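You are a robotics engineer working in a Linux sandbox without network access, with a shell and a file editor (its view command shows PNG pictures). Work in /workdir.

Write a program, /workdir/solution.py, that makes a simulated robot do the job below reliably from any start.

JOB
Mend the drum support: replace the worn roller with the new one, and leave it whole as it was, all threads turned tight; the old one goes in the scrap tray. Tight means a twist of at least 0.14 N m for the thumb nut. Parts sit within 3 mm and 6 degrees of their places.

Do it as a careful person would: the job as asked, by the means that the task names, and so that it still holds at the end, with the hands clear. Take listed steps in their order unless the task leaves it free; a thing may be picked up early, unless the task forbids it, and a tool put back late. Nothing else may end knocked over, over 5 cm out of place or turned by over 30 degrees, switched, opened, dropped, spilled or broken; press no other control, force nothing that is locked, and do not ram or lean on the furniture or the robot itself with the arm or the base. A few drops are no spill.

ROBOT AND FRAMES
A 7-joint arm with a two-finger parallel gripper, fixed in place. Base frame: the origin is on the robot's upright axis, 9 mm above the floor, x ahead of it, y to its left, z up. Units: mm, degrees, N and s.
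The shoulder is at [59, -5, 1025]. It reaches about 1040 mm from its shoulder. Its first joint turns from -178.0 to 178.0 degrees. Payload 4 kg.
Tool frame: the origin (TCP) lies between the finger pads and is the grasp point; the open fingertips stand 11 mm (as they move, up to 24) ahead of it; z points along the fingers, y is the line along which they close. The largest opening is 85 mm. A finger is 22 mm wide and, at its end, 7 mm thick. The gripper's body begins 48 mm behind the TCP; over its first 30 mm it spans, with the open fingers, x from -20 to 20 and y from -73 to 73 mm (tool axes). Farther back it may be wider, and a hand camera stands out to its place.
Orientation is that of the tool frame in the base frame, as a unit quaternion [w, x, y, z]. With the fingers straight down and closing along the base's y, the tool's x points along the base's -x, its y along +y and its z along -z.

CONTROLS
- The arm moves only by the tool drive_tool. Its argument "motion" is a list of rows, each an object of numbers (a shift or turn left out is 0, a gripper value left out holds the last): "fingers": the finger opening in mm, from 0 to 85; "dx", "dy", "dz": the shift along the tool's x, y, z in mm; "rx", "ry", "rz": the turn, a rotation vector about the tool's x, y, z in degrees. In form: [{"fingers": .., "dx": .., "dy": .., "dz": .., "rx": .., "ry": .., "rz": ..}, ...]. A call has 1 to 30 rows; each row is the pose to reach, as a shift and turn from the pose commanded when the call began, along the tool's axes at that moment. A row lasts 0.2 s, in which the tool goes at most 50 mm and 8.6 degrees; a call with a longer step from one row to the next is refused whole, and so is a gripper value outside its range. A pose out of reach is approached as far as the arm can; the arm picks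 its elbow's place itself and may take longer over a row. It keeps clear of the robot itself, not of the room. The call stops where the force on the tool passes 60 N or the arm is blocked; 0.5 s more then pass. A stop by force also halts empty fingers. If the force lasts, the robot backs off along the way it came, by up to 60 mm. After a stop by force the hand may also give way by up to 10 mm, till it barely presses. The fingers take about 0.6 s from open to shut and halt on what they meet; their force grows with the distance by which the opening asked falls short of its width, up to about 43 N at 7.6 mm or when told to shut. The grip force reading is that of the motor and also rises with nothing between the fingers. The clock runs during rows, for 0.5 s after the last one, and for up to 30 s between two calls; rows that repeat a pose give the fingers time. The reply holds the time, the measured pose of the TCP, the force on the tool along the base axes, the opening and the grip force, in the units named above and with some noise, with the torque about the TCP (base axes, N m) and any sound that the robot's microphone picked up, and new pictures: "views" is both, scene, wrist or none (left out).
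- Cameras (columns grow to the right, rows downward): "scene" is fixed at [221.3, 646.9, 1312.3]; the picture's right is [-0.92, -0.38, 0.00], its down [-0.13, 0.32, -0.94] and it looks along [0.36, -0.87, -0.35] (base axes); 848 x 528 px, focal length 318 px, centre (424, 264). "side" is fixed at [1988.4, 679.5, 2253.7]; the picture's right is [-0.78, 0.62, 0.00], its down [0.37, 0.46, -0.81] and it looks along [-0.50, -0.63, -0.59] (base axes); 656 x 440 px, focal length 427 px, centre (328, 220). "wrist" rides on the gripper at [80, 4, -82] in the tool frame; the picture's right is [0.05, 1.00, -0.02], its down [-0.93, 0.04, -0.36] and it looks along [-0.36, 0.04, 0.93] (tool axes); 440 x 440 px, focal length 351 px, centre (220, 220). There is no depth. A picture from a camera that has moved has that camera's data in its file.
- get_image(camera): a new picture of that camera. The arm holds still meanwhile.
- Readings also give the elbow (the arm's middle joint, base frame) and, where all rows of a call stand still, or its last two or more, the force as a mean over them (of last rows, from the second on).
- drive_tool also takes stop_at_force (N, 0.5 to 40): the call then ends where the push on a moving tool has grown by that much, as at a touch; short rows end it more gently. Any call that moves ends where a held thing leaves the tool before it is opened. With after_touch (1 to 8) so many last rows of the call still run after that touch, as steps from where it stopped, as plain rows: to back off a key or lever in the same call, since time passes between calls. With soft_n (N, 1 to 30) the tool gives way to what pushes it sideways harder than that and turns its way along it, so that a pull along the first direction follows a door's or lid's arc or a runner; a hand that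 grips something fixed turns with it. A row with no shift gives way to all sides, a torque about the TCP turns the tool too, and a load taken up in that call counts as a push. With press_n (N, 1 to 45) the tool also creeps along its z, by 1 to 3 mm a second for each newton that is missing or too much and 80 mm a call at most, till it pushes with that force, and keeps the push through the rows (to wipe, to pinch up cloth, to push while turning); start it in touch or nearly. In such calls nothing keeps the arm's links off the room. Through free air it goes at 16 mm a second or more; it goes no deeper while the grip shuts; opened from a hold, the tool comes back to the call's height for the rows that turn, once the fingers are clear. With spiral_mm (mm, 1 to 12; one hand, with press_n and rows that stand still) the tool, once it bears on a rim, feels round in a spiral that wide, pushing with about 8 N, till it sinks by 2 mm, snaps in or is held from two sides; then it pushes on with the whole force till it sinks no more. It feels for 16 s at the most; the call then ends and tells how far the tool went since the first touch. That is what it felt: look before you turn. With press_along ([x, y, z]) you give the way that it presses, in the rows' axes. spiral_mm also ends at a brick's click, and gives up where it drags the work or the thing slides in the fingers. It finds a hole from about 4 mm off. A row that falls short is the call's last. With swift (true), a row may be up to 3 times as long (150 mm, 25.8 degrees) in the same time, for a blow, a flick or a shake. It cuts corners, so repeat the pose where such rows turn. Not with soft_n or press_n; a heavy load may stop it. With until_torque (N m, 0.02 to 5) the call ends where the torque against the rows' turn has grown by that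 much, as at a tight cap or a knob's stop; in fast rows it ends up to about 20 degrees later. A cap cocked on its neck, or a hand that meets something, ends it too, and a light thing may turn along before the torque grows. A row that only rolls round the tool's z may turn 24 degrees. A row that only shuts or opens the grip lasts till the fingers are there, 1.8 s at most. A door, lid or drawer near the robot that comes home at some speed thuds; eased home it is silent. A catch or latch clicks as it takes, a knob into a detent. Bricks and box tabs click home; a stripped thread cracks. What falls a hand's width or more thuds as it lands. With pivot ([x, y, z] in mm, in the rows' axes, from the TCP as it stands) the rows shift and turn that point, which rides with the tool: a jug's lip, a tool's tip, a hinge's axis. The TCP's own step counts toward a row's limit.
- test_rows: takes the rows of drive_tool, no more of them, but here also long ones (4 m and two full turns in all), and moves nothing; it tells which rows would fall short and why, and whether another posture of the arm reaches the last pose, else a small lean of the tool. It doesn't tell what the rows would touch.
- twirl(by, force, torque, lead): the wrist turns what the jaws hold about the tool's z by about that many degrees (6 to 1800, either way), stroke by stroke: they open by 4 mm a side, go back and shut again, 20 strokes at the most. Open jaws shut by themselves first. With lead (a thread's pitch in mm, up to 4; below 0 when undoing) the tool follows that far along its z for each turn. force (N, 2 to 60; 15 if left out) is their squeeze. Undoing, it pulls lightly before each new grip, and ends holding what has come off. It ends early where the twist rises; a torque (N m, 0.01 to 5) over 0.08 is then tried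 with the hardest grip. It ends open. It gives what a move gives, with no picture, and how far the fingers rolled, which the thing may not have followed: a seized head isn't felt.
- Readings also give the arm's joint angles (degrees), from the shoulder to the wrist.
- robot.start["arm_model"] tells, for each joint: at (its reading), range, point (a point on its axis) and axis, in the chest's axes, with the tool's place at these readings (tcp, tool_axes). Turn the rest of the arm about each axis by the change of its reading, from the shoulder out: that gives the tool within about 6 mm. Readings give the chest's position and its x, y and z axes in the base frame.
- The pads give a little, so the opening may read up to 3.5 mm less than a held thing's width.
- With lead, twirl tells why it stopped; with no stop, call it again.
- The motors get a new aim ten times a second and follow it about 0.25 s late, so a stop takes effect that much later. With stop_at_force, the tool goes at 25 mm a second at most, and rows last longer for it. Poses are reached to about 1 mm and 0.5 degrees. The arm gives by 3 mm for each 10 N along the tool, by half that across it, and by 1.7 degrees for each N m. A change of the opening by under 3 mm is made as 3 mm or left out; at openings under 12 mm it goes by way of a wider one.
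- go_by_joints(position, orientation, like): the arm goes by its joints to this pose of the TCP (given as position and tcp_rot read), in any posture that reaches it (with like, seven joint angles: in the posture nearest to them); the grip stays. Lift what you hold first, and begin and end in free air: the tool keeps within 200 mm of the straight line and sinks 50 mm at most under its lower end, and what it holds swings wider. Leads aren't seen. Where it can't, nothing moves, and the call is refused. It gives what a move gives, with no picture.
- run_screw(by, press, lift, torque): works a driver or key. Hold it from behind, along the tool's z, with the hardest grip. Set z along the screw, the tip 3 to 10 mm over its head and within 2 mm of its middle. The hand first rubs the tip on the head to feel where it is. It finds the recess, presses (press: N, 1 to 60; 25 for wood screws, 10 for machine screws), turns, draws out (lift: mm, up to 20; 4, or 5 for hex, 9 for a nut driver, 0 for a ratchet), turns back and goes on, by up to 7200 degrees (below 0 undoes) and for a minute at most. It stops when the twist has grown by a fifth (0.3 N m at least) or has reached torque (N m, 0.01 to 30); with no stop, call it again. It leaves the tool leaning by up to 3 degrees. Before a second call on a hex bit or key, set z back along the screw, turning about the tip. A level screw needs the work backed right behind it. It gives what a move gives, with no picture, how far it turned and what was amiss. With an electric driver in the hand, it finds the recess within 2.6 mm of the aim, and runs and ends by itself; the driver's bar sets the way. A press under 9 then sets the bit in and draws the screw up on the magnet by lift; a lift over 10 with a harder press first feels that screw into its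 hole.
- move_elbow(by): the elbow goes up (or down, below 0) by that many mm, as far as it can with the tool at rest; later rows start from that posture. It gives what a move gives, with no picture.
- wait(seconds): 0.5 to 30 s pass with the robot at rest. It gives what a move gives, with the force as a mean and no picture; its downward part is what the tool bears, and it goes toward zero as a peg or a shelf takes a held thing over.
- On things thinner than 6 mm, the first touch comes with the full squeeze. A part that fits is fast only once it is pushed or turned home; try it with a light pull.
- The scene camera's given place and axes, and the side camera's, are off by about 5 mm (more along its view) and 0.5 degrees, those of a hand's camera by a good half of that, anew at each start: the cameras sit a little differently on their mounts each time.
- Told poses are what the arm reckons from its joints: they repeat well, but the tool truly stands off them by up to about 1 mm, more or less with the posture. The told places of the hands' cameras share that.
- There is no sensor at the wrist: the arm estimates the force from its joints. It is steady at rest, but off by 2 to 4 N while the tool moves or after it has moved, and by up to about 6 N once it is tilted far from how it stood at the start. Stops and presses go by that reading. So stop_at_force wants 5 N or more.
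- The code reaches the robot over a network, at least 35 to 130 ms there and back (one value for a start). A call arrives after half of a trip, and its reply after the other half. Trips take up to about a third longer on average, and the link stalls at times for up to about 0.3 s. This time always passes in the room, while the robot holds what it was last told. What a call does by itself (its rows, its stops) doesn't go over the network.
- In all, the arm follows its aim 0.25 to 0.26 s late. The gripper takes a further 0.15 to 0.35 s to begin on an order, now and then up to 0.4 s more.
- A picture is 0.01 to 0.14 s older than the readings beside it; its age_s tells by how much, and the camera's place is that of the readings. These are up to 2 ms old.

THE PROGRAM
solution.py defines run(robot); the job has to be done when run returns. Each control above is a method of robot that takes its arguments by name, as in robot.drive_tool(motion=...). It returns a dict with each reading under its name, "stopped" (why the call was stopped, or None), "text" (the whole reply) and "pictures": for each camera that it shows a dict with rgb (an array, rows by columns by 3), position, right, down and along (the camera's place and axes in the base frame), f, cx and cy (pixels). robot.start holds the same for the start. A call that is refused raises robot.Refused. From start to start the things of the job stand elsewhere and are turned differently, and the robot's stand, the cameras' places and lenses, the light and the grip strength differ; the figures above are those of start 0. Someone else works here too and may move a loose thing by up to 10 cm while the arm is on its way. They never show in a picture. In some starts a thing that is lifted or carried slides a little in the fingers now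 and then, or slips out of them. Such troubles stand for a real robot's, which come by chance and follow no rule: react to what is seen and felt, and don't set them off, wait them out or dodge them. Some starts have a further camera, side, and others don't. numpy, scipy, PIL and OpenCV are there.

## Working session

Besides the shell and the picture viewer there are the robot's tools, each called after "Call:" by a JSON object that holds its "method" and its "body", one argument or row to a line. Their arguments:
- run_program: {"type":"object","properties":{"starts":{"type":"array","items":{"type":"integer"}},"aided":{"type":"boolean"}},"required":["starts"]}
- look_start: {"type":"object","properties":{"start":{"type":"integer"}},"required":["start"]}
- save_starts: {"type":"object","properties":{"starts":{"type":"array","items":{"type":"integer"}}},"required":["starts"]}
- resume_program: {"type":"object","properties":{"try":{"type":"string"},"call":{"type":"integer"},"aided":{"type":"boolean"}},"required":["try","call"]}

Start 0 reads:
clock: 0.0
position: [494.8, -224.5, 1019.9]
tcp_rot: [0.0, 0.0, 1.0, 0.0]
wrist_force: [0.1, 0.0, 0.0]
wrist_torque: [0.0, 0.02, 0.0]
gripper_width: 85.2
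grasp_force: 0.1
joint angles: [-5.4, 28.1, 36.1, 78.7, -16.5, 78.5, -138.4]
elbow: [260.1, -24.9, 1394.2]
chest position: [-0.2, -0.3, 1024.7]
chest axes: [[1.0, 0.0, 0.0], [0.0, 1.0, 0.0], [0.0, 0.0, 1.0]]
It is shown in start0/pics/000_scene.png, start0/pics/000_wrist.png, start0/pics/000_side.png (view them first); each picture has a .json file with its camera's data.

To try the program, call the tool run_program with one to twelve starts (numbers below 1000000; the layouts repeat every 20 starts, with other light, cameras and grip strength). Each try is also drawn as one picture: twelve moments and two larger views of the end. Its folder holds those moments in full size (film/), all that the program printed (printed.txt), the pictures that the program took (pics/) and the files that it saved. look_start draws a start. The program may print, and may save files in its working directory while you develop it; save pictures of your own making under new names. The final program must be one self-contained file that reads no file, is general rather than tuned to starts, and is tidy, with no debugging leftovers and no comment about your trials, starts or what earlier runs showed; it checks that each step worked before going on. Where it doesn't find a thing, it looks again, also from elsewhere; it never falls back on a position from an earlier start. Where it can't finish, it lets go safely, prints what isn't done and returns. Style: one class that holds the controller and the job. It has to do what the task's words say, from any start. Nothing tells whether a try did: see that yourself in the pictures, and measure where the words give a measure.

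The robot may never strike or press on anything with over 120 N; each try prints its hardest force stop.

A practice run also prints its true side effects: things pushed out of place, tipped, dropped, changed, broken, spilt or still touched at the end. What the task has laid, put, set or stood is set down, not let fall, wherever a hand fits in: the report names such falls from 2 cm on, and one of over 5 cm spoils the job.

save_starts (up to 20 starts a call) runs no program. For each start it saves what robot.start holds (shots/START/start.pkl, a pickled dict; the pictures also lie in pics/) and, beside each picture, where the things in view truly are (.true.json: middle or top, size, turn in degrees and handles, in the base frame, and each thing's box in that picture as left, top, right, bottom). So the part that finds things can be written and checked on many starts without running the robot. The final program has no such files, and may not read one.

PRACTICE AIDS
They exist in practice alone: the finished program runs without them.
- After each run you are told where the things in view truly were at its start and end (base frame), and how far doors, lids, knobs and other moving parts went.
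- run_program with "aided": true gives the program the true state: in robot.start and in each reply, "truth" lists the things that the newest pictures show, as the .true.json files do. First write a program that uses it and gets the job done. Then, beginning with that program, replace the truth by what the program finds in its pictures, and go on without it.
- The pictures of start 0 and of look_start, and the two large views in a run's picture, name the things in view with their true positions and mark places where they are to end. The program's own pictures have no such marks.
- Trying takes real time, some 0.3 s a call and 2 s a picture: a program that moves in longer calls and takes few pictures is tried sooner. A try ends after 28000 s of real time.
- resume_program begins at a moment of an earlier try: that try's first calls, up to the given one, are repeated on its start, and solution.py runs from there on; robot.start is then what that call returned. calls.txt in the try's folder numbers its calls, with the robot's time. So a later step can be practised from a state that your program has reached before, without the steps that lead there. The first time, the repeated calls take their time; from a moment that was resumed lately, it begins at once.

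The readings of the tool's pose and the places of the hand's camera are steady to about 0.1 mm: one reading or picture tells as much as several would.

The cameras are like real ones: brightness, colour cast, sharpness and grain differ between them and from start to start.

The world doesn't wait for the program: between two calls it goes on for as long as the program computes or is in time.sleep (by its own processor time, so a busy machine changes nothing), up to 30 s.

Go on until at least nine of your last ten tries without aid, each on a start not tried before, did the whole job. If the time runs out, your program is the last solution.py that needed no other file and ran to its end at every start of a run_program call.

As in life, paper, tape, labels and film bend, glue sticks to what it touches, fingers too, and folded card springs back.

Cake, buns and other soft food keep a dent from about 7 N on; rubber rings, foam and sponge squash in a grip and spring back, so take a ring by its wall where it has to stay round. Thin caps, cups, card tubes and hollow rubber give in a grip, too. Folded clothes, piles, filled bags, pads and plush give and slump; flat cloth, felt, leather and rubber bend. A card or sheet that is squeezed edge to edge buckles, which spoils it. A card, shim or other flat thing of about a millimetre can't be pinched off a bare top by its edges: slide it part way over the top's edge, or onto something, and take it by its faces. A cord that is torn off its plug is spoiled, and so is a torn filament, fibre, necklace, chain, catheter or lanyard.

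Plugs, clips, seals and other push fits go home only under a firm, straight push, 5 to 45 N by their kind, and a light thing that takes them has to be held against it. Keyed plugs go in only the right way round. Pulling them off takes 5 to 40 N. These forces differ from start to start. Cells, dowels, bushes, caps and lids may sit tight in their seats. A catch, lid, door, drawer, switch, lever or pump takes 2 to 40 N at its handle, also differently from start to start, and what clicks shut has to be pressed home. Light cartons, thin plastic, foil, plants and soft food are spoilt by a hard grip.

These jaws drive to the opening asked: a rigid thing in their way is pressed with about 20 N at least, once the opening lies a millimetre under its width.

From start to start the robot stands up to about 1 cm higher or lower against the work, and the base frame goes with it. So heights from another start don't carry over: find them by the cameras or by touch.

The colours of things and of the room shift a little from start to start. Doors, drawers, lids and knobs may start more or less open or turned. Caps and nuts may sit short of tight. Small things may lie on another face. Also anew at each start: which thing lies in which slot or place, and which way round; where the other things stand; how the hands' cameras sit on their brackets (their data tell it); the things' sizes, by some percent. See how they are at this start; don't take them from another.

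```bash
cd /workdir && ls -laR . | head -60 && cat start0/pics/*.json; nproc; free -g; python3 -c "import cv2, numpy, scipy; print(cv2.__version__, numpy.__version__, scipy.__version__)"; pip list 2>/dev/null
```

```text
.:
total 16
drwxr-xr-x  4 agent agent 4096 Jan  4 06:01 .
drwxr-xr-x 22 root  root  4096 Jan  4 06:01 ..
drwxr-xr-x  2 agent agent 4096 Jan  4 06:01 pics
drwxr-xr-x  3 agent agent 4096 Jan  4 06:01 start0

./pics:
total 8
drwxr-xr-x 2 agent agent 4096 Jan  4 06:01 .
drwxr-xr-x 4 agent agent 4096 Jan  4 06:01 ..

./start0:
total 12
drwxr-xr-x 3 agent agent 4096 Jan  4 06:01 .
drwxr-xr-x 4 agent agent 4096 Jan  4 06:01 ..
drwxr-xr-x 2 agent agent 4096 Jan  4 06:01 pics

./start0/pics:
total 1396
drwxr-xr-x 2 agent agent   4096 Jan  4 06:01 .
drwxr-xr-x 3 agent agent   4096 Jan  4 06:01 ..
-rw-r--r-- 1 agent agent    193 Jan  1  1970 000_scene.json
-rw-r--r-- 1 agent agent 669759 Jan  1  1970 000_scene.png
-rw-r--r-- 1 agent agent    196 Jan  1  1970 000_side.json
-rw-r--r-- 1 agent agent 494946 Jan  1  1970 000_side.png
-rw-r--r-- 1 agent agent    197 Jan  1  1970 000_wrist.json
-rw-r--r-- 1 agent agent 239372 Jan  1  1970 000_wrist.png
{"position": [221.3, 646.9, 1312.3], "right": [-0.9233, -0.384, 0.0], "down": [-0.133, 0.3198, -0.9381], "along": [0.3603, -0.8662, -0.3463], "f": 317.9, "cx": 424.0, "cy": 264.0, "age_s": 0.1}{"position": [1988.4, 679.5, 2253.7], "right": [-0.7829, 0.6221, 0.0], "down": [0.3665, 0.4612, -0.808], "along": [-0.5027, -0.6326, -0.5891], "f": 427.2, "cx": 328.0, "cy": 220.0, "age_s": 0.128}{"position": [414.5, -219.8, 1102.8], "right": [-0.0467, 0.9986, 0.0222], "down": [0.9333, 0.0357, 0.3575], "along": [0.3562, 0.0374, -0.9336], "f": 351.1, "cx": 220.0, "cy": 220.0, "age_s": 0.105}2
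               total        used        free      shared  buff/cache   available
Mem:               3           0           3           0           0           3
Swap:              0           0           0
4.12.0 2.3.5 1.16.1
```

View /workdir/start0/pics/000_scene.png

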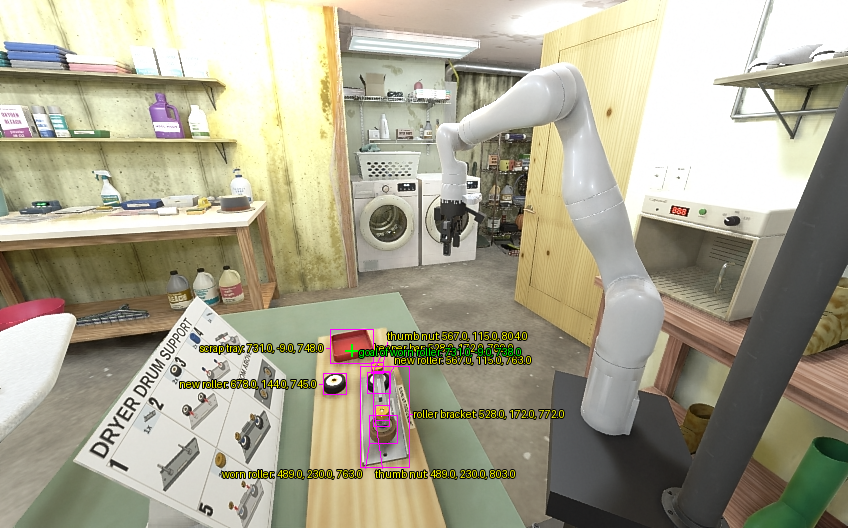

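View /workdir/start0/pics/000_wrist.png

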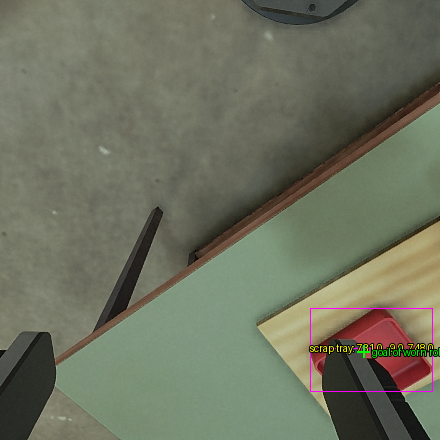

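View /workdir/start0/pics/000_side.png

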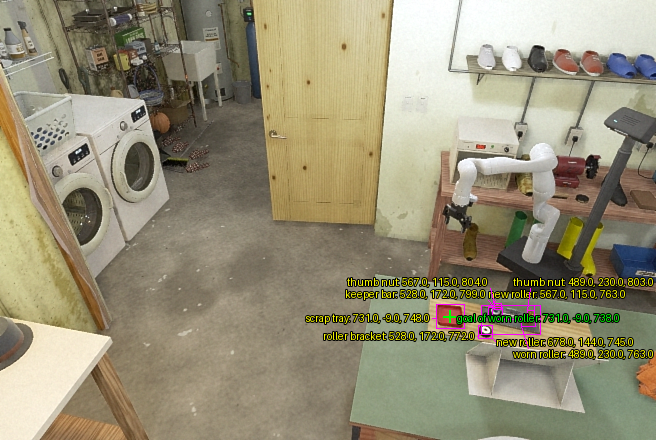

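Call:
{"method": "save_starts", "body": {
  "starts": [0,1,2,3,4,5,6,7,8,9,10,11,12,13,14,15,16,17,18,19]
}}

```text
shots/0: start.pkl, pics/000_scene.true.json, pics/000_wrist.true.json, pics/000_side.true.json
shots/1: start.pkl, pics/000_scene.true.json, pics/000_wrist.true.json, pics/000_side.true.json
shots/2: start.pkl, pics/000_scene.true.json, pics/000_wrist.true.json, pics/000_side.true.json
shots/3: start.pkl, pics/000_scene.true.json, pics/000_wrist.true.json, pics/000_side.true.json
shots/4: start.pkl, pics/000_scene.true.json, pics/000_wrist.true.json, pics/000_side.true.json
shots/5: start.pkl, pics/000_scene.true.json, pics/000_wrist.true.json, pics/000_side.true.json
shots/6: start.pkl, pics/000_scene.true.json, pics/000_wrist.true.json, pics/000_side.true.json
shots/7: start.pkl, pics/000_scene.true.json, pics/000_wrist.true.json, pics/000_side.true.json
shots/8: start.pkl, pics/000_scene.true.json, pics/000_wrist.true.json, pics/000_side.true.json
shots/9: start.pkl, pics/000_scene.true.json, pics/000_wrist.true.json, pics/000_side.true.json
shots/10: start.pkl, pics/000_scene.true.json, pics/000_wrist.true.json, pics/000_side.true.json
shots/11: start.pkl, pics/000_scene.true.json, pics/000_wrist.true.json, pics/000_side.true.json
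shots/12: start.pkl, pics/000_scene.true.json, pics/000_wrist.true.json, pics/000_side.true.json
shots/13: start.pkl, pics/000_scene.true.json, pics/000_wrist.true.json, pics/000_side.true.json
shots/14: start.pkl, pics/000_scene.true.json, pics/000_wrist.true.json, pics/000_side.true.json
shots/15: start.pkl, pics/000_scene.true.json, pics/000_wrist.true.json, pics/000_side.true.json
shots/16: start.pkl, pics/000_scene.true.json, pics/000_wrist.true.json, pics/000_side.true.json
shots/17: start.pkl, pics/000_scene.true.json, pics/000_wrist.true.json, pics/000_side.true.json
shots/18: start.pkl, pics/000_scene.true.json, pics/000_wrist.true.json, pics/000_side.true.json
shots/19: start.pkl, pics/000_scene.true.json, pics/000_wrist.true.json, pics/000_side.true.json
```

```bash
cd /workdir && ls -la shots/0 shots/0/pics; cat shots/0/pics/000_scene.true.json; python3 -c "
import pickle
d=pickle.load(open('shots/0/start.pkl','rb'))
for k,v in d.items():
    if k=='pictures':
        for c,p in v.items(): print(c,{a:(b if a!='rgb' else b.shape) for a,b in p.items()})
    else: print(k,v)
"; python3 -m pip list 2>/dev/null; which gcc g++ cc; python3 --version
```

```text
shots/0:
total 2740
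drwxr-xr-x  3 agent agent    4096 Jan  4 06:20 .
drwxr-xr-x 22 agent agent    4096 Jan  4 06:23 ..
drwxr-xr-x  2 agent agent    4096 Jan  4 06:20 pics
-rw-r--r--  1 agent agent 2793024 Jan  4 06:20 start.pkl

shots/0/pics:
total 1428
drwxr-xr-x 2 agent agent   4096 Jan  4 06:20 .
drwxr-xr-x 3 agent agent   4096 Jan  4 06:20 ..
-rw-r--r-- 1 agent agent    193 Jan  1  1970 000_scene.json
-rw-r--r-- 1 agent agent 667667 Jan  1  1970 000_scene.png
-rw-r--r-- 1 agent agent   1473 Jan  1  1970 000_scene.true.json
-rw-r--r-- 1 agent agent    196 Jan  1  1970 000_side.json
-rw-r--r-- 1 agent agent 499802 Jan  1  1970 000_side.png
-rw-r--r-- 1 agent agent   1473 Jan  1  1970 000_side.true.json
-rw-r--r-- 1 agent agent    197 Jan  1  1970 000_wrist.json
-rw-r--r-- 1 agent agent 253129 Jan  1  1970 000_wrist.png
-rw-r--r-- 1 agent agent   1270 Jan  1  1970 000_wrist.true.json
{"time_s": 0.0, "things": [{"name": "roller bracket", "centre": [528.0, 172.0, 772.0], "size": [248.0, 89.0, 76.0], "yaw": -56.0, "tilt": 0, "foot_top_z": [734.0, 810.0], "box": [360, 366, 409, 467]}, {"name": "new roller", "centre": [678.0, 144.0, 745.0], "size": [56.0, 54.0, 22.0], "yaw": -113.0, "tilt": 0, "foot_top_z": [734.0, 756.0], "box": [323, 373, 346, 394]}, {"name": "new roller", "centre": [567.0, 115.0, 763.0], "size": [56.0, 54.0, 22.0], "yaw": -56.0, "tilt": 0, "foot_top_z": [752.0, 774.0], "box": [367, 372, 390, 393]}, {"name": "keeper bar", "centre": [528.0, 172.0, 799.0], "size": [175.0, 24.0, 18.0], "yaw": -56.0, "tilt": 0, "foot_top_z": [790.0, 808.0], "box": [373, 371, 389, 426]}, {"name": "thumb nut", "centre": [489.0, 230.0, 803.0], "size": [28.0, 28.0, 16.0], "yaw": -56.0, "tilt": 0, "foot_top_z": [795.0, 811.0], "box": [375, 405, 389, 420]}, {"name": "thumb nut", "centre": [567.0, 115.0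, 804.0], "size": [28.0, 28.0, 16.0], "yaw": -168.0, "tilt": 0, "foot_top_z": [796.0, 812.0], "box": [371, 362, 383, 373]}, {"name": "worn roller", "centre": [489.0, 230.0, 763.0], "size": [56.0, 54.0, 22.0], "yaw": -56.0, "tilt": 0, "foot_top_z": [752.0, 774.0], "box": [369, 415, 397, 443]}, {"name": "scrap", "top": [731.0, -9.0, 738.0], "size": [106.0, 106.0], "yaw": -47.0}, {"name": "scrap tray", "centre": [731.0, -9.0, 748.0], "size": [113.0, 113.0, 26.0], "yaw": -47.0, "tilt": 0, "foot_top_z": [734.0, 761.0], "box": [330, 329, 373, 363]}]}stopped None
text clock: 0.0
position: [494.8, -224.5, 1019.9]
tcp_rot: [0.0, 0.0, 1.0, 0.0]
wrist_force: [0.1, 0.0, 0.0]
wrist_torque: [0.0, 0.02, 0.0]
gripper_width: 85.2
grasp_force: 0.1
joint angles: [-5.4, 28.1, 36.1, 78.7, -16.5, 78.5, -138.4]
elbow: [260.1, -24.9, 1394.2]
chest position: [-0.2, -0.3, 1024.7]
chest axes: [[1.0, 0.0, 0.0], [0.0, 1.0, 0.0], [0.0, 0.0, 1.0]]
clock 0.0
position [494.8, -224.5, 1019.9]
tcp_rot [0.0, 0.0, 1.0, 0.0]
wrist_force [0.1, 0.0, 0.0]
wrist_torque [0.0, 0.02, 0.0]
gripper_width 85.2
grasp_force 0.1
joint angles [-5.4, 28.1, 36.1, 78.7, -16.5, 78.5, -138.4]
elbow [260.1, -24.9, 1394.2]
chest position [-0.2, -0.3, 1024.7]
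chest axes [[1.0, 0.0, 0.0], [0.0, 1.0, 0.0], [0.0, 0.0, 1.0]]
scene {'position': array([ 221.3,  646.9, 1312.3]), 'right': array([-0.9233, -0.384 ,  0.    ]), 'down': array([-0.133 ,  0.3198, -0.9381]), 'along': array([ 0.3603, -0.8662, -0.3463]), 'f': 317.9, 'cx': 424.0, 'cy': 264.0, 'age_s': 0.1, 'rgb': (528, 848, 3)}
wrist {'position': array([ 414.5, -219.8, 1102.8]), 'right': array([-0.0467,  0.9986,  0.0222]), 'down': array([0.9333, 0.0357, 0.3575]), 'along': array([ 0.3562,  0.0374, -0.9336]), 'f': 351.1, 'cx': 220.0, 'cy': 220.0, 'age_s': 0.105, 'rgb': (440, 440, 3)}
side {'position': array([1988.4,  679.5, 2253.7]), 'right': array([-0.7829,  0.6221,  0.    ]), 'down': array([ 0.3665,  0.4612, -0.808 ]), 'along': array([-0.5027, -0.6326, -0.5891]), 'f': 427.2, 'cx': 328.0, 'cy': 220.0, 'age_s': 0.128, 'rgb': (440, 656, 3)}
arm_model {'at': [-5.37, 28.14, 36.15, 78.69, -16.53, 78.45, -138.43], 'range': [[-175.0, 175.0], [-126.0, 126.0], [-175.0, 175.0], [2.0, 145.0], [-175.0, 175.0], [-117.0, 117.0], [-175.0, 175.0]], 'point': [[60.0, 0.0, -128.4], [59.5, -5.4, 0.0], [157.7, -21.0, 185.5], [260.2, -25.5, 369.3], [416.8, -156.1, 325.7], [494.6, -224.8, 304.5], [494.7, -224.6, 137.0]], 'axis': [[0.0, 0.0, 1.0], [0.0936, 0.9956, 0.0], [-0.4695, 0.0442, -0.8818], [0.5935, 0.7553, -0.2782], [-0.7331, 0.6499, 0.2004], [0.6635, 0.7482, 0.0006], [-0.0002, -0.0006, 1.0]], 'slides': [False, False, False, False, False, False, False], 'tcp': [494.8, -224.5, -5.0], 'tool_axes': [[-1.0, -0.0002, -0.0002], [-0.0002, 1.0, 0.0006], [0.0002, 0.0006, -1.0]]}
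Python 3.13.15which: no gcc in (/usr/local/sbin:/usr/local/bin:/usr/sbin:/usr/bin:/sbin:/bin)
which: no g++ in (/usr/local/sbin:/usr/local/bin:/usr/sbin:/usr/bin:/sbin:/bin)
which: no cc in (/usr/local/sbin:/usr/local/bin:/usr/sbin:/usr/bin:/sbin:/bin)
```

```bash
cd /workdir && python3 -c "
import pickle,json,numpy as np
from PIL import Image
ims=[]
for s in range(20):
    d=pickle.load(open(f'shots/{s}/start.pkl','rb'))
    p=d['pictures']['scene']
    print('==',s,d['position'],d['tcp_rot'],d['joint angles'],list(d['pictures']), p['position'],p['along'],p['f'],p['rgb'].shape, d['pictures']['wrist']['f'],d['pictures']['wrist']['rgb'].shape,d['chest position'])
    for t in json.load(open(f'shots/{s}/pics/000_scene.true.json'))['things']:
        print('   ',t['name'],t.get('centre',t.get('top')),t['size'],t['yaw'],t.get('tilt'),t.get('foot_top_z'),t.get('box'))
    ims.append(p['rgb'])
for k in range(2):
    sub=ims[k*10:k*10+10]
    W=Image.new('RGB',(636*3,396*4))
    for i,im in enumerate(sub):
        W.paste(Image.fromarray(im).resize((636,396)),((i%3)*636,(i//3)*396))
    W.save(f'pics/m{k}.png')
" > starts.txt; head -100 starts.txt
```

```text
== 0 [494.8, -224.5, 1019.9] [0.0, 0.0, 1.0, 0.0] [-5.4, 28.1, 36.1, 78.7, -16.5, 78.5, -138.4] ['scene', 'wrist', 'side'] [ 221.3  646.9 1312.3] [ 0.3603 -0.8662 -0.3463] 317.9 (528, 848, 3) 351.1 (440, 440, 3) [-0.2, -0.3, 1024.7]
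    roller bracket [528.0, 172.0, 772.0] [248.0, 89.0, 76.0] -56.0 0 [734.0, 810.0] [360, 366, 409, 467]
    new roller [678.0, 144.0, 745.0] [56.0, 54.0, 22.0] -113.0 0 [734.0, 756.0] [323, 373, 346, 394]
    new roller [567.0, 115.0, 763.0] [56.0, 54.0, 22.0] -56.0 0 [752.0, 774.0] [367, 372, 390, 393]
    keeper bar [528.0, 172.0, 799.0] [175.0, 24.0, 18.0] -56.0 0 [790.0, 808.0] [373, 371, 389, 426]
    thumb nut [489.0, 230.0, 803.0] [28.0, 28.0, 16.0] -56.0 0 [795.0, 811.0] [375, 405, 389, 420]
    thumb nut [567.0, 115.0, 804.0] [28.0, 28.0, 16.0] -168.0 0 [796.0, 812.0] [371, 362, 383, 373]
    worn roller [489.0, 230.0, 763.0] [56.0, 54.0, 22.0] -56.0 0 [752.0, 774.0] [369, 415, 397, 443]
    scrap [731.0, -9.0, 738.0] [106.0, 106.0] -47.0 None None None
    scrap tray [731.0, -9.0, 748.0] [113.0, 113.0, 26.0] -47.0 0 [734.0, 761.0] [330, 329, 373, 363]
== 1 [517.6, -165.1, 1038.4] [0.001, 0.0, 1.0, 0.0] [5.4, 28.1, 42.1, 76.9, -18.6, 81.9, -144.1] ['scene', 'wrist', 'side'] [ 223.2 -500.9 1466.1] [ 0.4555 -0.1306 -0.8806] 354.9 (528, 848, 3) 315.9 (440, 440, 3) [-0.0, 0.0, 1024.7]
    roller bracket [404.0, -317.0, 771.0] [240.0, 86.0, 73.0] -88.0 0 [735.0, 808.0] [247, 338, 375, 420]
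    new roller [450.0, -24.0, 745.0] [54.0, 52.0, 21.0] -166.0 0 [735.0, 756.0] [139, 381, 174, 411]
    spacer [401.0, -249.0, 781.0] [21.0, 21.0, 15.0] -88.0 0 [773.0, 788.0] None
    new roller [407.0, -384.0, 762.0] [54.0, 52.0, 21.0] -88.0 0 [752.0, 773.0] [329, 349, 357, 379]
    spacer [407.0, -384.0, 781.0] [21.0, 21.0, 15.0] -88.0 0 [773.0, 788.0] None
    keeper bar [404.0, -317.0, 797.0] [169.0, 23.0, 17.0] -88.0 0 [788.0, 806.0] [258, 352, 350, 393]
    thumb nut [401.0, -249.0, 804.0] [27.0, 27.0, 15.0] 24.0 0 [796.0, 812.0] [256, 374, 273, 390]
    thumb nut [407.0, -384.0, 801.0] [27.0, 27.0, 15.0] -88.0 0 [794.0, 809.0] [330, 351, 345, 367]
    worn roller [401.0, -249.0, 762.0] [54.0, 52.0, 21.0] -88.0 0 [752.0, 773.0] [257, 371, 289, 402]
    scrap [460.0, -540.0, 738.0] [100.0, 100.0] -47.0 None None None
    drum support leaflet [716.0, -296.0, 859.0] [420.0, 193.0, 265.0] -97.0 0 [726.0, 991.0] [121, 144, 378, 302]
    dryer roller parts board [447.0, -294.0, 730.0] [755.0, 229.0, 8.0] -89.0 0 [726.0, 735.0] [94, 267, 489, 483]
== 2 [448.2, -101.2, 1068.1] [0.0, 0.0, 1.0, 0.0] [1.2, 12.7, 20.5, 88.5, -4.5, 79.6, -160.4] ['scene', 'wrist', 'side'] [ 221.7  498.1 1327.1] [ 0.4718 -0.5388 -0.6979] 352.6 (528, 848, 3) 305.7 (440, 440, 3) [-0.0, -0.0, 1024.8]
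    roller bracket [617.0, 173.0, 789.0] [236.0, 85.0, 72.0] -36.0 0 [753.0, 824.0] [363, 244, 420, 338]
    new roller [404.0, 448.0, 763.0] [53.0, 51.0, 21.0] 60.0 0 [753.0, 774.0] [339, 443, 377, 486]
    new roller [671.0, 135.0, 780.0] [53.0, 51.0, 21.0] -36.0 0 [770.0, 791.0] [371, 250, 395, 271]
    spacer [671.0, 135.0, 798.0] [21.0, 21.0, 15.0] -36.0 0 [791.0, 806.0] None
    keeper bar [617.0, 173.0, 814.0] [166.0, 23.0, 17.0] -36.0 0 [806.0, 823.0] [377, 250, 400, 304]
    thumb nut [563.0, 212.0, 820.0] [26.0, 26.0, 15.0] 69.0 0 [812.0, 827.0] [385, 284, 399, 298]
    thumb nut [671.0, 135.0, 820.0] [26.0, 26.0, 15.0] 158.0 0 [813.0, 828.0] [375, 240, 388, 252]
    worn roller [563.0, 212.0, 780.0] [53.0, 51.0, 21.0] -36.0 0 [770.0, 791.0] [380, 293, 407, 318]
    scrap [808.0, 73.0, 757.0] [99.0, 99.0] -105.0 None None None
== 3 [429.1, -164.6, 1060.3] [0.0, 0.0, 1.0, 0.0] [-4.3, 13.6, 25.8, 89.3, -6.0, 78.5, -149.4] ['scene', 'wrist', 'side'] [  50.8  498.1 1480.3] [ 0.2151 -0.5348 -0.8172] 335.0 (528, 848, 3) 338.1 (440, 440, 3) [-0.1, 0.0, 1024.9]
    roller bracket [546.0, 249.0, 782.0] [232.0, 84.0, 71.0] -68.0 0 [747.0, 817.0] [245, 254, 302, 336]
    new roller [379.0, 376.0, 757.0] [52.0, 51.0, 20.0] -12.0 0 [747.0, 767.0] [290, 350, 317, 376]
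    new roller [570.0, 188.0, 774.0] [52.0, 51.0, 20.0] -68.0 0 [764.0, 784.0] [267, 256, 291, 276]
    keeper bar [546.0, 249.0, 807.0] [163.0, 22.0, 17.0] -68.0 0 [799.0, 816.0] [254, 254, 281, 313]
    thumb nut [522.0, 309.0, 812.0] [26.0, 26.0, 15.0] 65.0 0 [804.0, 819.0] [252, 297, 266, 309]
    thumb nut [570.0, 188.0, 812.0] [26.0, 26.0, 15.0] -110.0 0 [805.0, 820.0] [267, 251, 279, 262]
    worn roller [522.0, 309.0, 774.0] [52.0, 51.0, 20.0] -68.0 0 [764.0, 784.0] [253, 300, 278, 323]
    scrap [752.0, 76.0, 751.0] [102.0, 102.0] -34.0 None None None
== 4 [408.0, 115.1, 1096.3] [0.001, 0.002, 1.0, 0.0] [-28.3, 14.6, -59.7, 88.0, 12.6, 84.6, 148.1] ['scene', 'wrist', 'side'] [ 219.6  646.9 1325.1] [-0.1238 -0.8563 -0.5014] 315.2 (528, 848, 3) 333.6 (440, 440, 3) [-0.1, 0.0, 1024.6]
    roller bracket [527.0, 234.0, 785.0] [248.0, 89.0, 75.0] -46.0 0 [748.0, 823.0] [181, 375, 292, 490]
    new roller [356.0, 345.0, 758.0] [56.0, 54.0, 22.0] -96.0 0 [748.0, 769.0] [298, 450, 334, 491]
    spacer [478.0, 284.0, 795.0] [22.0, 22.0, 16.0] -46.0 0 [787.0, 803.0] None
    new roller [575.0, 184.0, 776.0] [56.0, 54.0, 22.0] -46.0 0 [765.0, 787.0] [196, 382, 231, 411]
    spacer [575.0, 184.0, 795.0] [22.0, 22.0, 16.0] -46.0 0 [787.0, 803.0] None
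    keeper bar [527.0, 234.0, 812.0] [175.0, 24.0, 18.0] -46.0 0 [803.0, 821.0] [201, 382, 256, 440]
    thumb nut [478.0, 284.0, 817.0] [28.0, 28.0, 16.0] 61.0 0 [809.0, 825.0] [231, 414, 251, 433]
    thumb nut [575.0, 184.0, 817.0] [28.0, 28.0, 16.0] -46.0 0 [809.0, 825.0] [197, 374, 216, 389]
    worn roller [478.0, 284.0, 776.0] [56.0, 54.0, 22.0] -46.0 0 [765.0, 787.0] [229, 420, 267, 457]
    scrap [774.0, 85.0, 751.0] [110.0, 110.0] 159.0 None None None
    dryer roller parts board [585.0, 232.0, 743.0] [726.0, 221.0, 8.0] -40.0 0 [739.0, 748.0] [63, 327, 389, 528]
== 5 [506.2, -197.4, 1027.4] [0.0, 0.001, 1.0, 0.0] [-0.1, 28.2, 39.3, 78.1, -17.7, 79.9, -140.9] ['scene', 'wrist', 'side'] [ 402.1  497.8 1320.6] [ 0.6017 -0.6236 -0.4991] 421.7 (528, 848, 3) 348.6 (440, 440, 3) [0.0, 0.1, 1024.7]
    roller bracket [479.0, -133.0, 781.0] [246.0, 89.0, 75.0] -85.0 0 [743.0, 818.0] [595, 349, 691, 470]
    new roller [545.0, 42.0, 754.0] [55.0, 54.0, 22.0] -168.0 0 [743.0, 765.0] [544, 422, 583, 460]
    spacer [474.0, -64.0, 791.0] [22.0, 22.0, 16.0] -85.0 0 [783.0, 798.0] [633, 410, 647, 419]
    new roller [485.0, -201.0, 772.0] [55.0, 54.0, 22.0] -85.0 0 [761.0, 783.0] [642, 355, 679, 384]
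    keeper bar [479.0, -133.0, 807.0] [173.0, 24.0, 18.0] -85.0 0 [798.0, 816.0] [632, 353, 673, 417]
    thumb nut [474.0, -64.0, 812.0] [28.0, 28.0, 16.0] -85.0 0 [804.0, 820.0] [635, 390, 656, 408]
    thumb nut [485.0, -201.0, 812.0] [28.0, 28.0, 16.0] -85.0 0 [804.0, 820.0] [658, 344, 677, 359]
    worn roller [474.0, -64.0, 772.0] [55.0, 54.0, 22.0] -85.0 0 [761.0, 783.0] [619, 401, 660, 437]
    scrap [517.0, -341.0, 747.0] [100.0, 100.0] -2.0 None None None
    dryer roller parts board [488.0, -200.0, 739.0] [704.0, 217.0, 8.0] -87.0 0 [735.0, 743.0] [500, 282, 753, 528]
    scrap tray [517.0, -341.0, 756.0] [106.0, 106.0, 26.0] -2.0 0 [743.0, 769.0] [630, 308, 702, 359]
    drum support leaflet [761.0, -158.0, 868.0] [420.0, 193.0, 265.0] -84.0 0 [735.0, 1000.0] [420, 182, 593, 412]
== 6 [271.9, 340.1, 995.4] [0.0, 0.0, 1.0, 0.0] [57.4, 15.5, -0.7, 98.0, 0.2, 66.5, 121.9] ['scene', 'wrist', 'side'] [  50.3 -497.3 1472.8] [ 0.0639  0.7555 -0.6521] 415.8 (528, 848, 3) 299.3 (440, 440, 3) [-0.1, 0.0, 1024.8]
    roller bracket [472.0, 406.0, 774.0] [236.0, 85.0, 72.0] -51.0 0 [738.0, 810.0] [496, 215, 584, 272]
    new roller [320.0, 533.0, 749.0] [53.0, 52.0, 21.0] 142.0 0 [738.0, 759.0] [469, 213, 487, 228]
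    spacer [430.0, 458.0, 783.0] [21.0, 21.0, 15.0] -51.0 0 [776.0, 791.0] None
    new roller [513.0, 355.0, 766.0] [53.0, 52.0, 21.0] -51.0 0 [755.0, 776.0] [550, 241, 571, 258]
    spacer [513.0, 355.0, 783.0] [21.0, 21.0, 15.0] -51.0 0 [776.0, 791.0] [557, 242, 565, 248]
    keeper bar [472.0, 406.0, 800.0] [166.0, 23.0, 17.0] -51.0 0 [791.0, 808.0] [515, 218, 570, 246]
    thumb nut [430.0, 458.0, 806.0] [26.0, 26.0, 15.0] 145.0 0 [798.0, 813.0] [518, 212, 528, 221]
    thumb nut [513.0, 355.0, 806.0] [26.0, 26.0, 15.0] 149.0 0 [798.0, 813.0] [558, 232, 569, 241]
    worn roller [430.0, 458.0, 766.0] [53.0, 52.0, 21.0] -51.0 0 [755.0, 776.0] [511, 221, 530, 236]
    scrap [676.0, 175.0, 742.0] [100.0, 100.0] -164.0 None None None
    dryer roller parts board [502.0, 346.0, 734.0] [742.0, 218.0, 9.0] -46.0 0 [730.0, 738.0] [440, 197, 712, 356]
== 7 [464.5, -180.6, 1072.6] [0.0, 0.001, 1.0, 0.0] [4.4, 20.7, 42.4, 80.7, -13.9, 83.9, -142.5] ['scene', 'wrist', 'side'] [  50.4 -647.4 1326.7] [ 0.1283  0.7275 -0.674 ] 317.7 (528, 848, 3) 353.1 (440, 440, 3) [0.1, -0.0, 1024.8]
    roller bracket [546.0, 117.0, 787.0] [250.0, 90.0, 76.0] -42.0 0 [749.0, 825.0] [496, 195, 584, 244]
    new roller [486.0, 366.0, 760.0] [56.0, 55.0, 22.0] 31.0 0 [749.0, 771.0] [486, 178, 502, 190]
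    spacer [494.0, 163.0, 797.0] [22.0, 22.0, 16.0] -42.0 0 [789.0, 805.0] None
    new roller [598.0, 70.0, 778.0] [56.0, 55.0, 22.0] -42.0 0 [767.0, 789.0] [553, 215, 574, 230]
    spacer [598.0, 70.0, 797.0] [22.0, 22.0, 16.0] -42.0 0 [789.0, 805.0] [561, 216, 569, 221]
    keeper bar [546.0, 117.0, 814.0] [176.0, 24.0, 18.0] -42.0 0 [805.0, 823.0] [514, 197, 574, 218]
    thumb nut [494.0, 163.0, 820.0] [28.0, 28.0, 16.0] 15.0 0 [812.0, 828.0] [517, 193, 527, 201]
    thumb nut [598.0, 70.0, 819.0] [28.0, 28.0, 16.0] 55.0 0 [811.0, 827.0] [563, 206, 574, 215]
    worn roller [494.0, 163.0, 778.0] [56.0, 55.0, 22.0] -42.0 0 [767.0, 789.0] [509, 202, 528, 216]
    scrap [783.0, -19.0, 754.0] [102.0, 102.0] 117.0 None None None
== 8 [255.0, 382.4, 1010.3] [0.0, 0.0, 1.0, 0.0] [62.4, 18.4, -0.5, 91.0, 0.2, 70.6, 117.0] ['scene', 'wrist', 'side'] [ 220.8  648.6 1326.9] [ 0.2309 -0.4026 -0.8858] 373.9 (528, 848, 3) 308.3 (440, 440, 3) [0.1, 0.1, 1024.8]
    roller bracket [516.0, 260.0, 789.0] [238.0, 86.0, 72.0] -42.0 0 [753.0, 825.0] [354, 123, 432, 232]
    new roller [379.0, 473.0, 763.0] [53.0, 52.0, 21.0] 18.0 0 [753.0, 773.0] [375, 278, 410, 313]
    spacer [466.0, 304.0, 798.0] [21.0, 21.0, 15.0] -42.0 0 [791.0, 806.0] None
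    new roller [566.0, 215.0, 780.0] [53.0, 52.0, 21.0] -42.0 0 [770.0, 791.0] [365, 129, 394, 155]
    keeper bar [516.0, 260.0, 814.0] [168.0, 23.0, 17.0] -42.0 0 [806.0, 823.0] [371, 130, 408, 193]
    thumb nut [466.0, 304.0, 819.0] [27.0, 27.0, 15.0] -42.0 0 [811.0, 826.0] [390, 171, 407, 186]
    thumb nut [566.0, 215.0, 819.0] [27.0, 27.0, 15.0] -42.0 0 [811.0, 826.0] [370, 118, 385, 133]
    worn roller [466.0, 304.0, 780.0] [53.0, 52.0, 21.0] -42.0 0 [770.0, 791.0] [385, 180, 415, 209]
    scrap [729.0, 165.0, 756.0] [96.0, 96.0] 102.0 None None NoneTraceback (most recent call last):
  File "<string>", line 10, in <module>
    print('   ',t['name'],t.get('centre',t.get('top')),t['size'],t['yaw'],t.get('tilt'),t.get('foot_top_z'),t.get('box'))
                                                       ~^^^^^^^^
KeyError: 'size'
```

View /workdir/pics/m0.png

```text
The path /workdir/pics/m0.png does not exist. Please provide a valid path.
```

```bash
cd /workdir && python3 -c "
import pickle,json,numpy as np
from PIL import Image
ims=[]
for s in range(20):
    d=pickle.load(open(f'shots/{s}/start.pkl','rb'))
    p=d['pictures']['scene']
    print('==',s,d['position'],d['joint angles'],list(d['pictures']), p['position'],p['along'],p['f'], d['pictures']['wrist']['f'])
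    seen={}
    for c in d['pictures']:
      for t in json.load(open(f'shots/{s}/pics/000_{c}.true.json'))['things']:
        seen[(t['name'],str(t.get('centre',t.get('top'))))]=t
    for t in seen.values():
        if 'size' not in t: print('   ',t); continue
        if t['name'] in ('spacer',): continue
        print('   ',t['name'],t.get('centre',t.get('top')),t['size'],t['yaw'],t.get('tilt'))
    ims.append(p['rgb'])
for k in range(4):
    sub=ims[k*6:k*6+6]
    W=Image.new('RGB',(848*2,528*3))
    for i,im in enumerate(sub):
        W.paste(Image.fromarray(im),((i%2)*848,(i//2)*528))
    W.save(f'pics/m{k}.png')
" > starts.txt; sed -n '/== 8 /,$p' starts.txt | grep -v -e 'thumb nut' -e 'keeper'
```

```text
== 8 [255.0, 382.4, 1010.3] [62.4, 18.4, -0.5, 91.0, 0.2, 70.6, 117.0] ['scene', 'wrist', 'side'] [ 220.8  648.6 1326.9] [ 0.2309 -0.4026 -0.8858] 373.9 308.3
    roller bracket [516.0, 260.0, 789.0] [238.0, 86.0, 72.0] -42.0 0
    new roller [379.0, 473.0, 763.0] [53.0, 52.0, 21.0] 18.0 0
    new roller [566.0, 215.0, 780.0] [53.0, 52.0, 21.0] -42.0 0
    worn roller [466.0, 304.0, 780.0] [53.0, 52.0, 21.0] -42.0 0
    scrap [729.0, 165.0, 756.0] [96.0, 96.0] 102.0 None
    {'name': 'small orange t-shirt', 'centre': [331.0, 757.0, 775.0], 'corners': [[456.0, 733.0, 746.0], [362.0, 857.0, 745.0], [208.0, 741.0, 763.0], [284.0, 679.0, 818.0]], 'top_z': 845.0, 'own_corners': [[317.0, 726.0, 753.0], [339.0, 740.0, 746.0], [433.0, 737.0, 745.0], [241.0, 808.0, 746.0]], 'lies_open': 0.21, 'neck': [350.0, 800.0, 746.0], 'box': [360, 435, 409, 440]}
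== 9 [439.4, 136.0, 1066.1] [-23.3, 23.7, -63.5, 86.6, 21.3, 82.8, 139.1] ['scene', 'wrist', 'side'] [ 221.5  647.7 1308.5] [ 0.4174 -0.6307 -0.6543] 415.4 347.0
    roller bracket [583.0, 252.0, 770.0] [236.0, 85.0, 72.0] -63.0 0
    new roller [406.0, 493.0, 744.0] [53.0, 51.0, 21.0] -169.0 0
    new roller [612.0, 193.0, 761.0] [53.0, 51.0, 21.0] -63.0 0
    worn roller [553.0, 311.0, 761.0] [53.0, 51.0, 21.0] -63.0 0
    scrap [715.0, 110.0, 738.0] [96.0, 96.0] 136.0 None
    dryer roller parts board [538.0, 273.0, 730.0] [720.0, 224.0, 8.0] -50.0 0
    scrap tray [715.0, 110.0, 749.0] [102.0, 102.0, 30.0] 136.0 0
== 10 [7.8, 459.4, 1010.3] [96.0, 22.6, -0.6, 84.7, 0.3, 72.6, 83.4] ['scene', 'wrist', 'side'] [ 398.  -497.1 1312.3] [-0.5601  0.7912 -0.2456] 430.0 286.3
    roller bracket [243.0, 513.0, 772.0] [240.0, 86.0, 73.0] 6.0 0
    new roller [37.0, 586.0, 746.0] [54.0, 52.0, 21.0] -7.0 0
    new roller [310.0, 520.0, 764.0] [54.0, 52.0, 21.0] 6.0 0
    worn roller [177.0, 505.0, 764.0] [54.0, 52.0, 21.0] 6.0 0
    scrap [469.0, 528.0, 740.0] [98.0, 98.0] 153.0 None
    dryer roller parts board [219.0, 501.0, 731.0] [740.0, 233.0, 9.0] 1.0 0
    drum support leaflet [166.0, 764.0, 860.0] [420.0, 193.0, 265.0] -5.0 0
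== 11 [542.7, 24.8, 992.5] [-27.4, 35.7, -52.9, 81.2, 28.6, 77.1, 153.4] ['scene', 'wrist', 'side'] [  51.6 -497.5 1310.1] [ 0.438   0.6957 -0.5694] 371.1 317.7
    roller bracket [487.0, 302.0, 771.0] [243.0, 88.0, 74.0] -58.0 0
    new roller [367.0, 459.0, 745.0] [54.0, 53.0, 21.0] -4.0 0
    new roller [524.0, 245.0, 762.0] [54.0, 53.0, 21.0] -58.0 0
    worn roller [451.0, 360.0, 762.0] [54.0, 53.0, 21.0] -58.0 0
    scrap [656.0, 75.0, 738.0] [96.0, 96.0] 124.0 None
    scrap tray [656.0, 75.0, 747.0] [102.0, 102.0, 26.0] 124.0 0
    dryer roller parts board [485.0, 262.0, 730.0] [737.0, 219.0, 9.0] -47.0 0
== 12 [459.3, 25.3, 1077.9] [-45.1, 39.4, -92.5, 85.1, 39.6, 95.3, 136.3] ['scene', 'wrist', 'side'] [ 220.2  498.  1485.6] [ 0.044  -0.5672 -0.8224] 369.9 315.9
    roller bracket [584.0, 338.0, 787.0] [247.0, 89.0, 75.0] -35.0 0
    new roller [375.0, 367.0, 760.0] [55.0, 54.0, 22.0] -139.0 0
    new roller [640.0, 298.0, 778.0] [55.0, 54.0, 22.0] -35.0 0
    worn roller [527.0, 377.0, 778.0] [55.0, 54.0, 22.0] -35.0 0
    scrap [743.0, 179.0, 754.0] [107.0, 107.0] -30.0 None
    dryer roller parts board [594.0, 254.0, 745.0] [704.0, 223.0, 9.0] -43.0 0
== 13 [429.3, -165.1, 1056.9] [13.9, 16.8, 51.4, 90.4, -13.3, 79.3, -141.3] ['scene', 'wrist', 'side'] [ 222.   647.8 1320.5] [ 0.5683 -0.6175 -0.5438] 403.4 334.6
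    roller bracket [568.0, 170.0, 782.0] [235.0, 85.0, 71.0] -46.0 0
    new roller [451.0, 378.0, 756.0] [53.0, 51.0, 21.0] -1.0 0
    new roller [614.0, 123.0, 773.0] [53.0, 51.0, 21.0] -46.0 0
    worn roller [522.0, 217.0, 773.0] [53.0, 51.0, 21.0] -46.0 0
    scrap [719.0, 3.0, 750.0] [98.0, 98.0] 87.0 None
== 14 [236.8, 402.9, 1001.8] [64.8, 20.2, -1.9, 90.0, 0.7, 69.8, 113.1] ['scene', 'wrist', 'side'] [ 221.3 -646.8 1321.6] [ 0.3523  0.9102 -0.2179] 401.1 302.3
    roller bracket [434.0, 304.0, 782.0] [232.0, 84.0, 71.0] -48.0 0
    new roller [273.0, 453.0, 757.0] [52.0, 51.0, 20.0] 107.0 0
    new roller [478.0, 256.0, 773.0] [52.0, 51.0, 20.0] -48.0 0
    worn roller [390.0, 352.0, 773.0] [52.0, 51.0, 20.0] -48.0 0
    scrap [638.0, 181.0, 750.0] [105.0, 105.0] -143.0 None
    dryer roller parts board [460.0, 340.0, 742.0] [749.0, 235.0, 9.0] -43.0 0
== 15 [451.2, 90.4, 1030.2] [-30.5, 25.6, -63.8, 92.0, 23.4, 77.1, 143.7] ['scene', 'wrist', 'side'] [ 220.8  647.6 1486.2] [ 0.2329 -0.6837 -0.6916] 338.9 341.4
    roller bracket [505.0, 276.0, 788.0] [237.0, 85.0, 72.0] -66.0 0
    new roller [345.0, 458.0, 762.0] [53.0, 52.0, 21.0] 160.0 0
    new roller [532.0, 216.0, 779.0] [53.0, 52.0, 21.0] -66.0 0
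    worn roller [478.0, 337.0, 779.0] [53.0, 52.0, 21.0] -66.0 0
    scrap [695.0, 116.0, 756.0] [103.0, 103.0] -170.0 None
    dryer roller parts board [542.0, 291.0, 747.0] [747.0, 220.0, 9.0] -50.0 0
    scrap tray [695.0, 116.0, 766.0] [109.0, 109.0, 29.0] -170.0 0
== 16 [427.9, 334.9, 1059.7] [41.2, 26.1, -1.6, 70.0, 0.7, 83.8, 137.3] ['scene', 'wrist', 'side'] [  51.6  650.2 1480.5] [ 0.4404  0.0532 -0.8962] 344.4 293.0
    roller bracket [467.0, 229.0, 782.0] [243.0, 87.0, 74.0] -49.0 0
    new roller [242.0, 470.0, 756.0] [54.0, 53.0, 21.0] 179.0 0
    new roller [512.0, 178.0, 773.0] [54.0, 53.0, 21.0] -49.0 0
    worn roller [423.0, 280.0, 773.0] [54.0, 53.0, 21.0] -49.0 0
    scrap [637.0, 120.0, 749.0] [100.0, 100.0] 161.0 None
    dryer roller parts board [476.0, 276.0, 741.0] [732.0, 230.0, 8.0] -47.0 0
    drum support leaflet [670.0, 466.0, 870.0] [420.0, 193.0, 265.0] -43.0 0
    scrap tray [637.0, 120.0, 760.0] [106.0, 106.0, 29.0] 161.0 0
== 17 [498.8, -190.9, 1021.5] [1.5, 27.4, 40.3, 80.7, -17.6, 78.5, -140.8] ['scene', 'wrist', 'side'] [  49.7  498.1 1475.8] [-0.0972 -0.5447 -0.833 ] 299.4 324.1
    roller bracket [522.0, 249.0, 778.0] [241.0, 87.0, 73.0] -61.0 0
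    new roller [339.0, 481.0, 752.0] [54.0, 53.0, 21.0] -57.0 0
    new roller [555.0, 190.0, 769.0] [54.0, 53.0, 21.0] -61.0 0
    worn roller [490.0, 308.0, 769.0] [54.0, 53.0, 21.0] -61.0 0
    scrap [699.0, 79.0, 745.0] [101.0, 101.0] -69.0 None
    scrap tray [699.0, 79.0, 756.0] [106.0, 106.0, 29.0] -69.0 0
== 18 [447.7, -177.9, 1063.3] [5.9, 18.6, 43.3, 85.3, -12.8, 81.2, -142.2] ['scene', 'wrist', 'side'] [ 222.6  648.8 1328.5] [ 0.7393 -0.3302 -0.5869] 286.3 336.2
    roller bracket [522.0, 223.0, 789.0] [238.0, 86.0, 72.0] -58.0 0
    new roller [346.0, 486.0, 763.0] [53.0, 52.0, 21.0] -81.0 0
    new roller [558.0, 166.0, 781.0] [53.0, 52.0, 21.0] -58.0 0
    worn roller [486.0, 279.0, 781.0] [53.0, 52.0, 21.0] -58.0 0
    scrap [715.0, 92.0, 757.0] [101.0, 101.0] 173.0 None
== 19 [474.4, 99.5, 1083.9] [-24.2, 25.6, -59.5, 79.4, 21.8, 87.3, 146.0] ['scene', 'wrist', 'side'] [ 221.   497.9 1472.4] [ 0.2868 -0.5832 -0.76  ] 406.4 322.7
    roller bracket [638.0, 96.0, 773.0] [248.0, 89.0, 75.0] -42.0 0
    new roller [423.0, 218.0, 747.0] [55.0, 54.0, 22.0] -165.0 0
    new roller [689.0, 50.0, 764.0] [55.0, 54.0, 22.0] -42.0 0
    worn roller [587.0, 143.0, 764.0] [55.0, 54.0, 22.0] -42.0 0
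    scrap [789.0, -52.0, 740.0] [96.0, 96.0] -139.0 None
    dryer roller parts board [604.0, 112.0, 732.0] [739.0, 221.0, 8.0] -50.0 0
```

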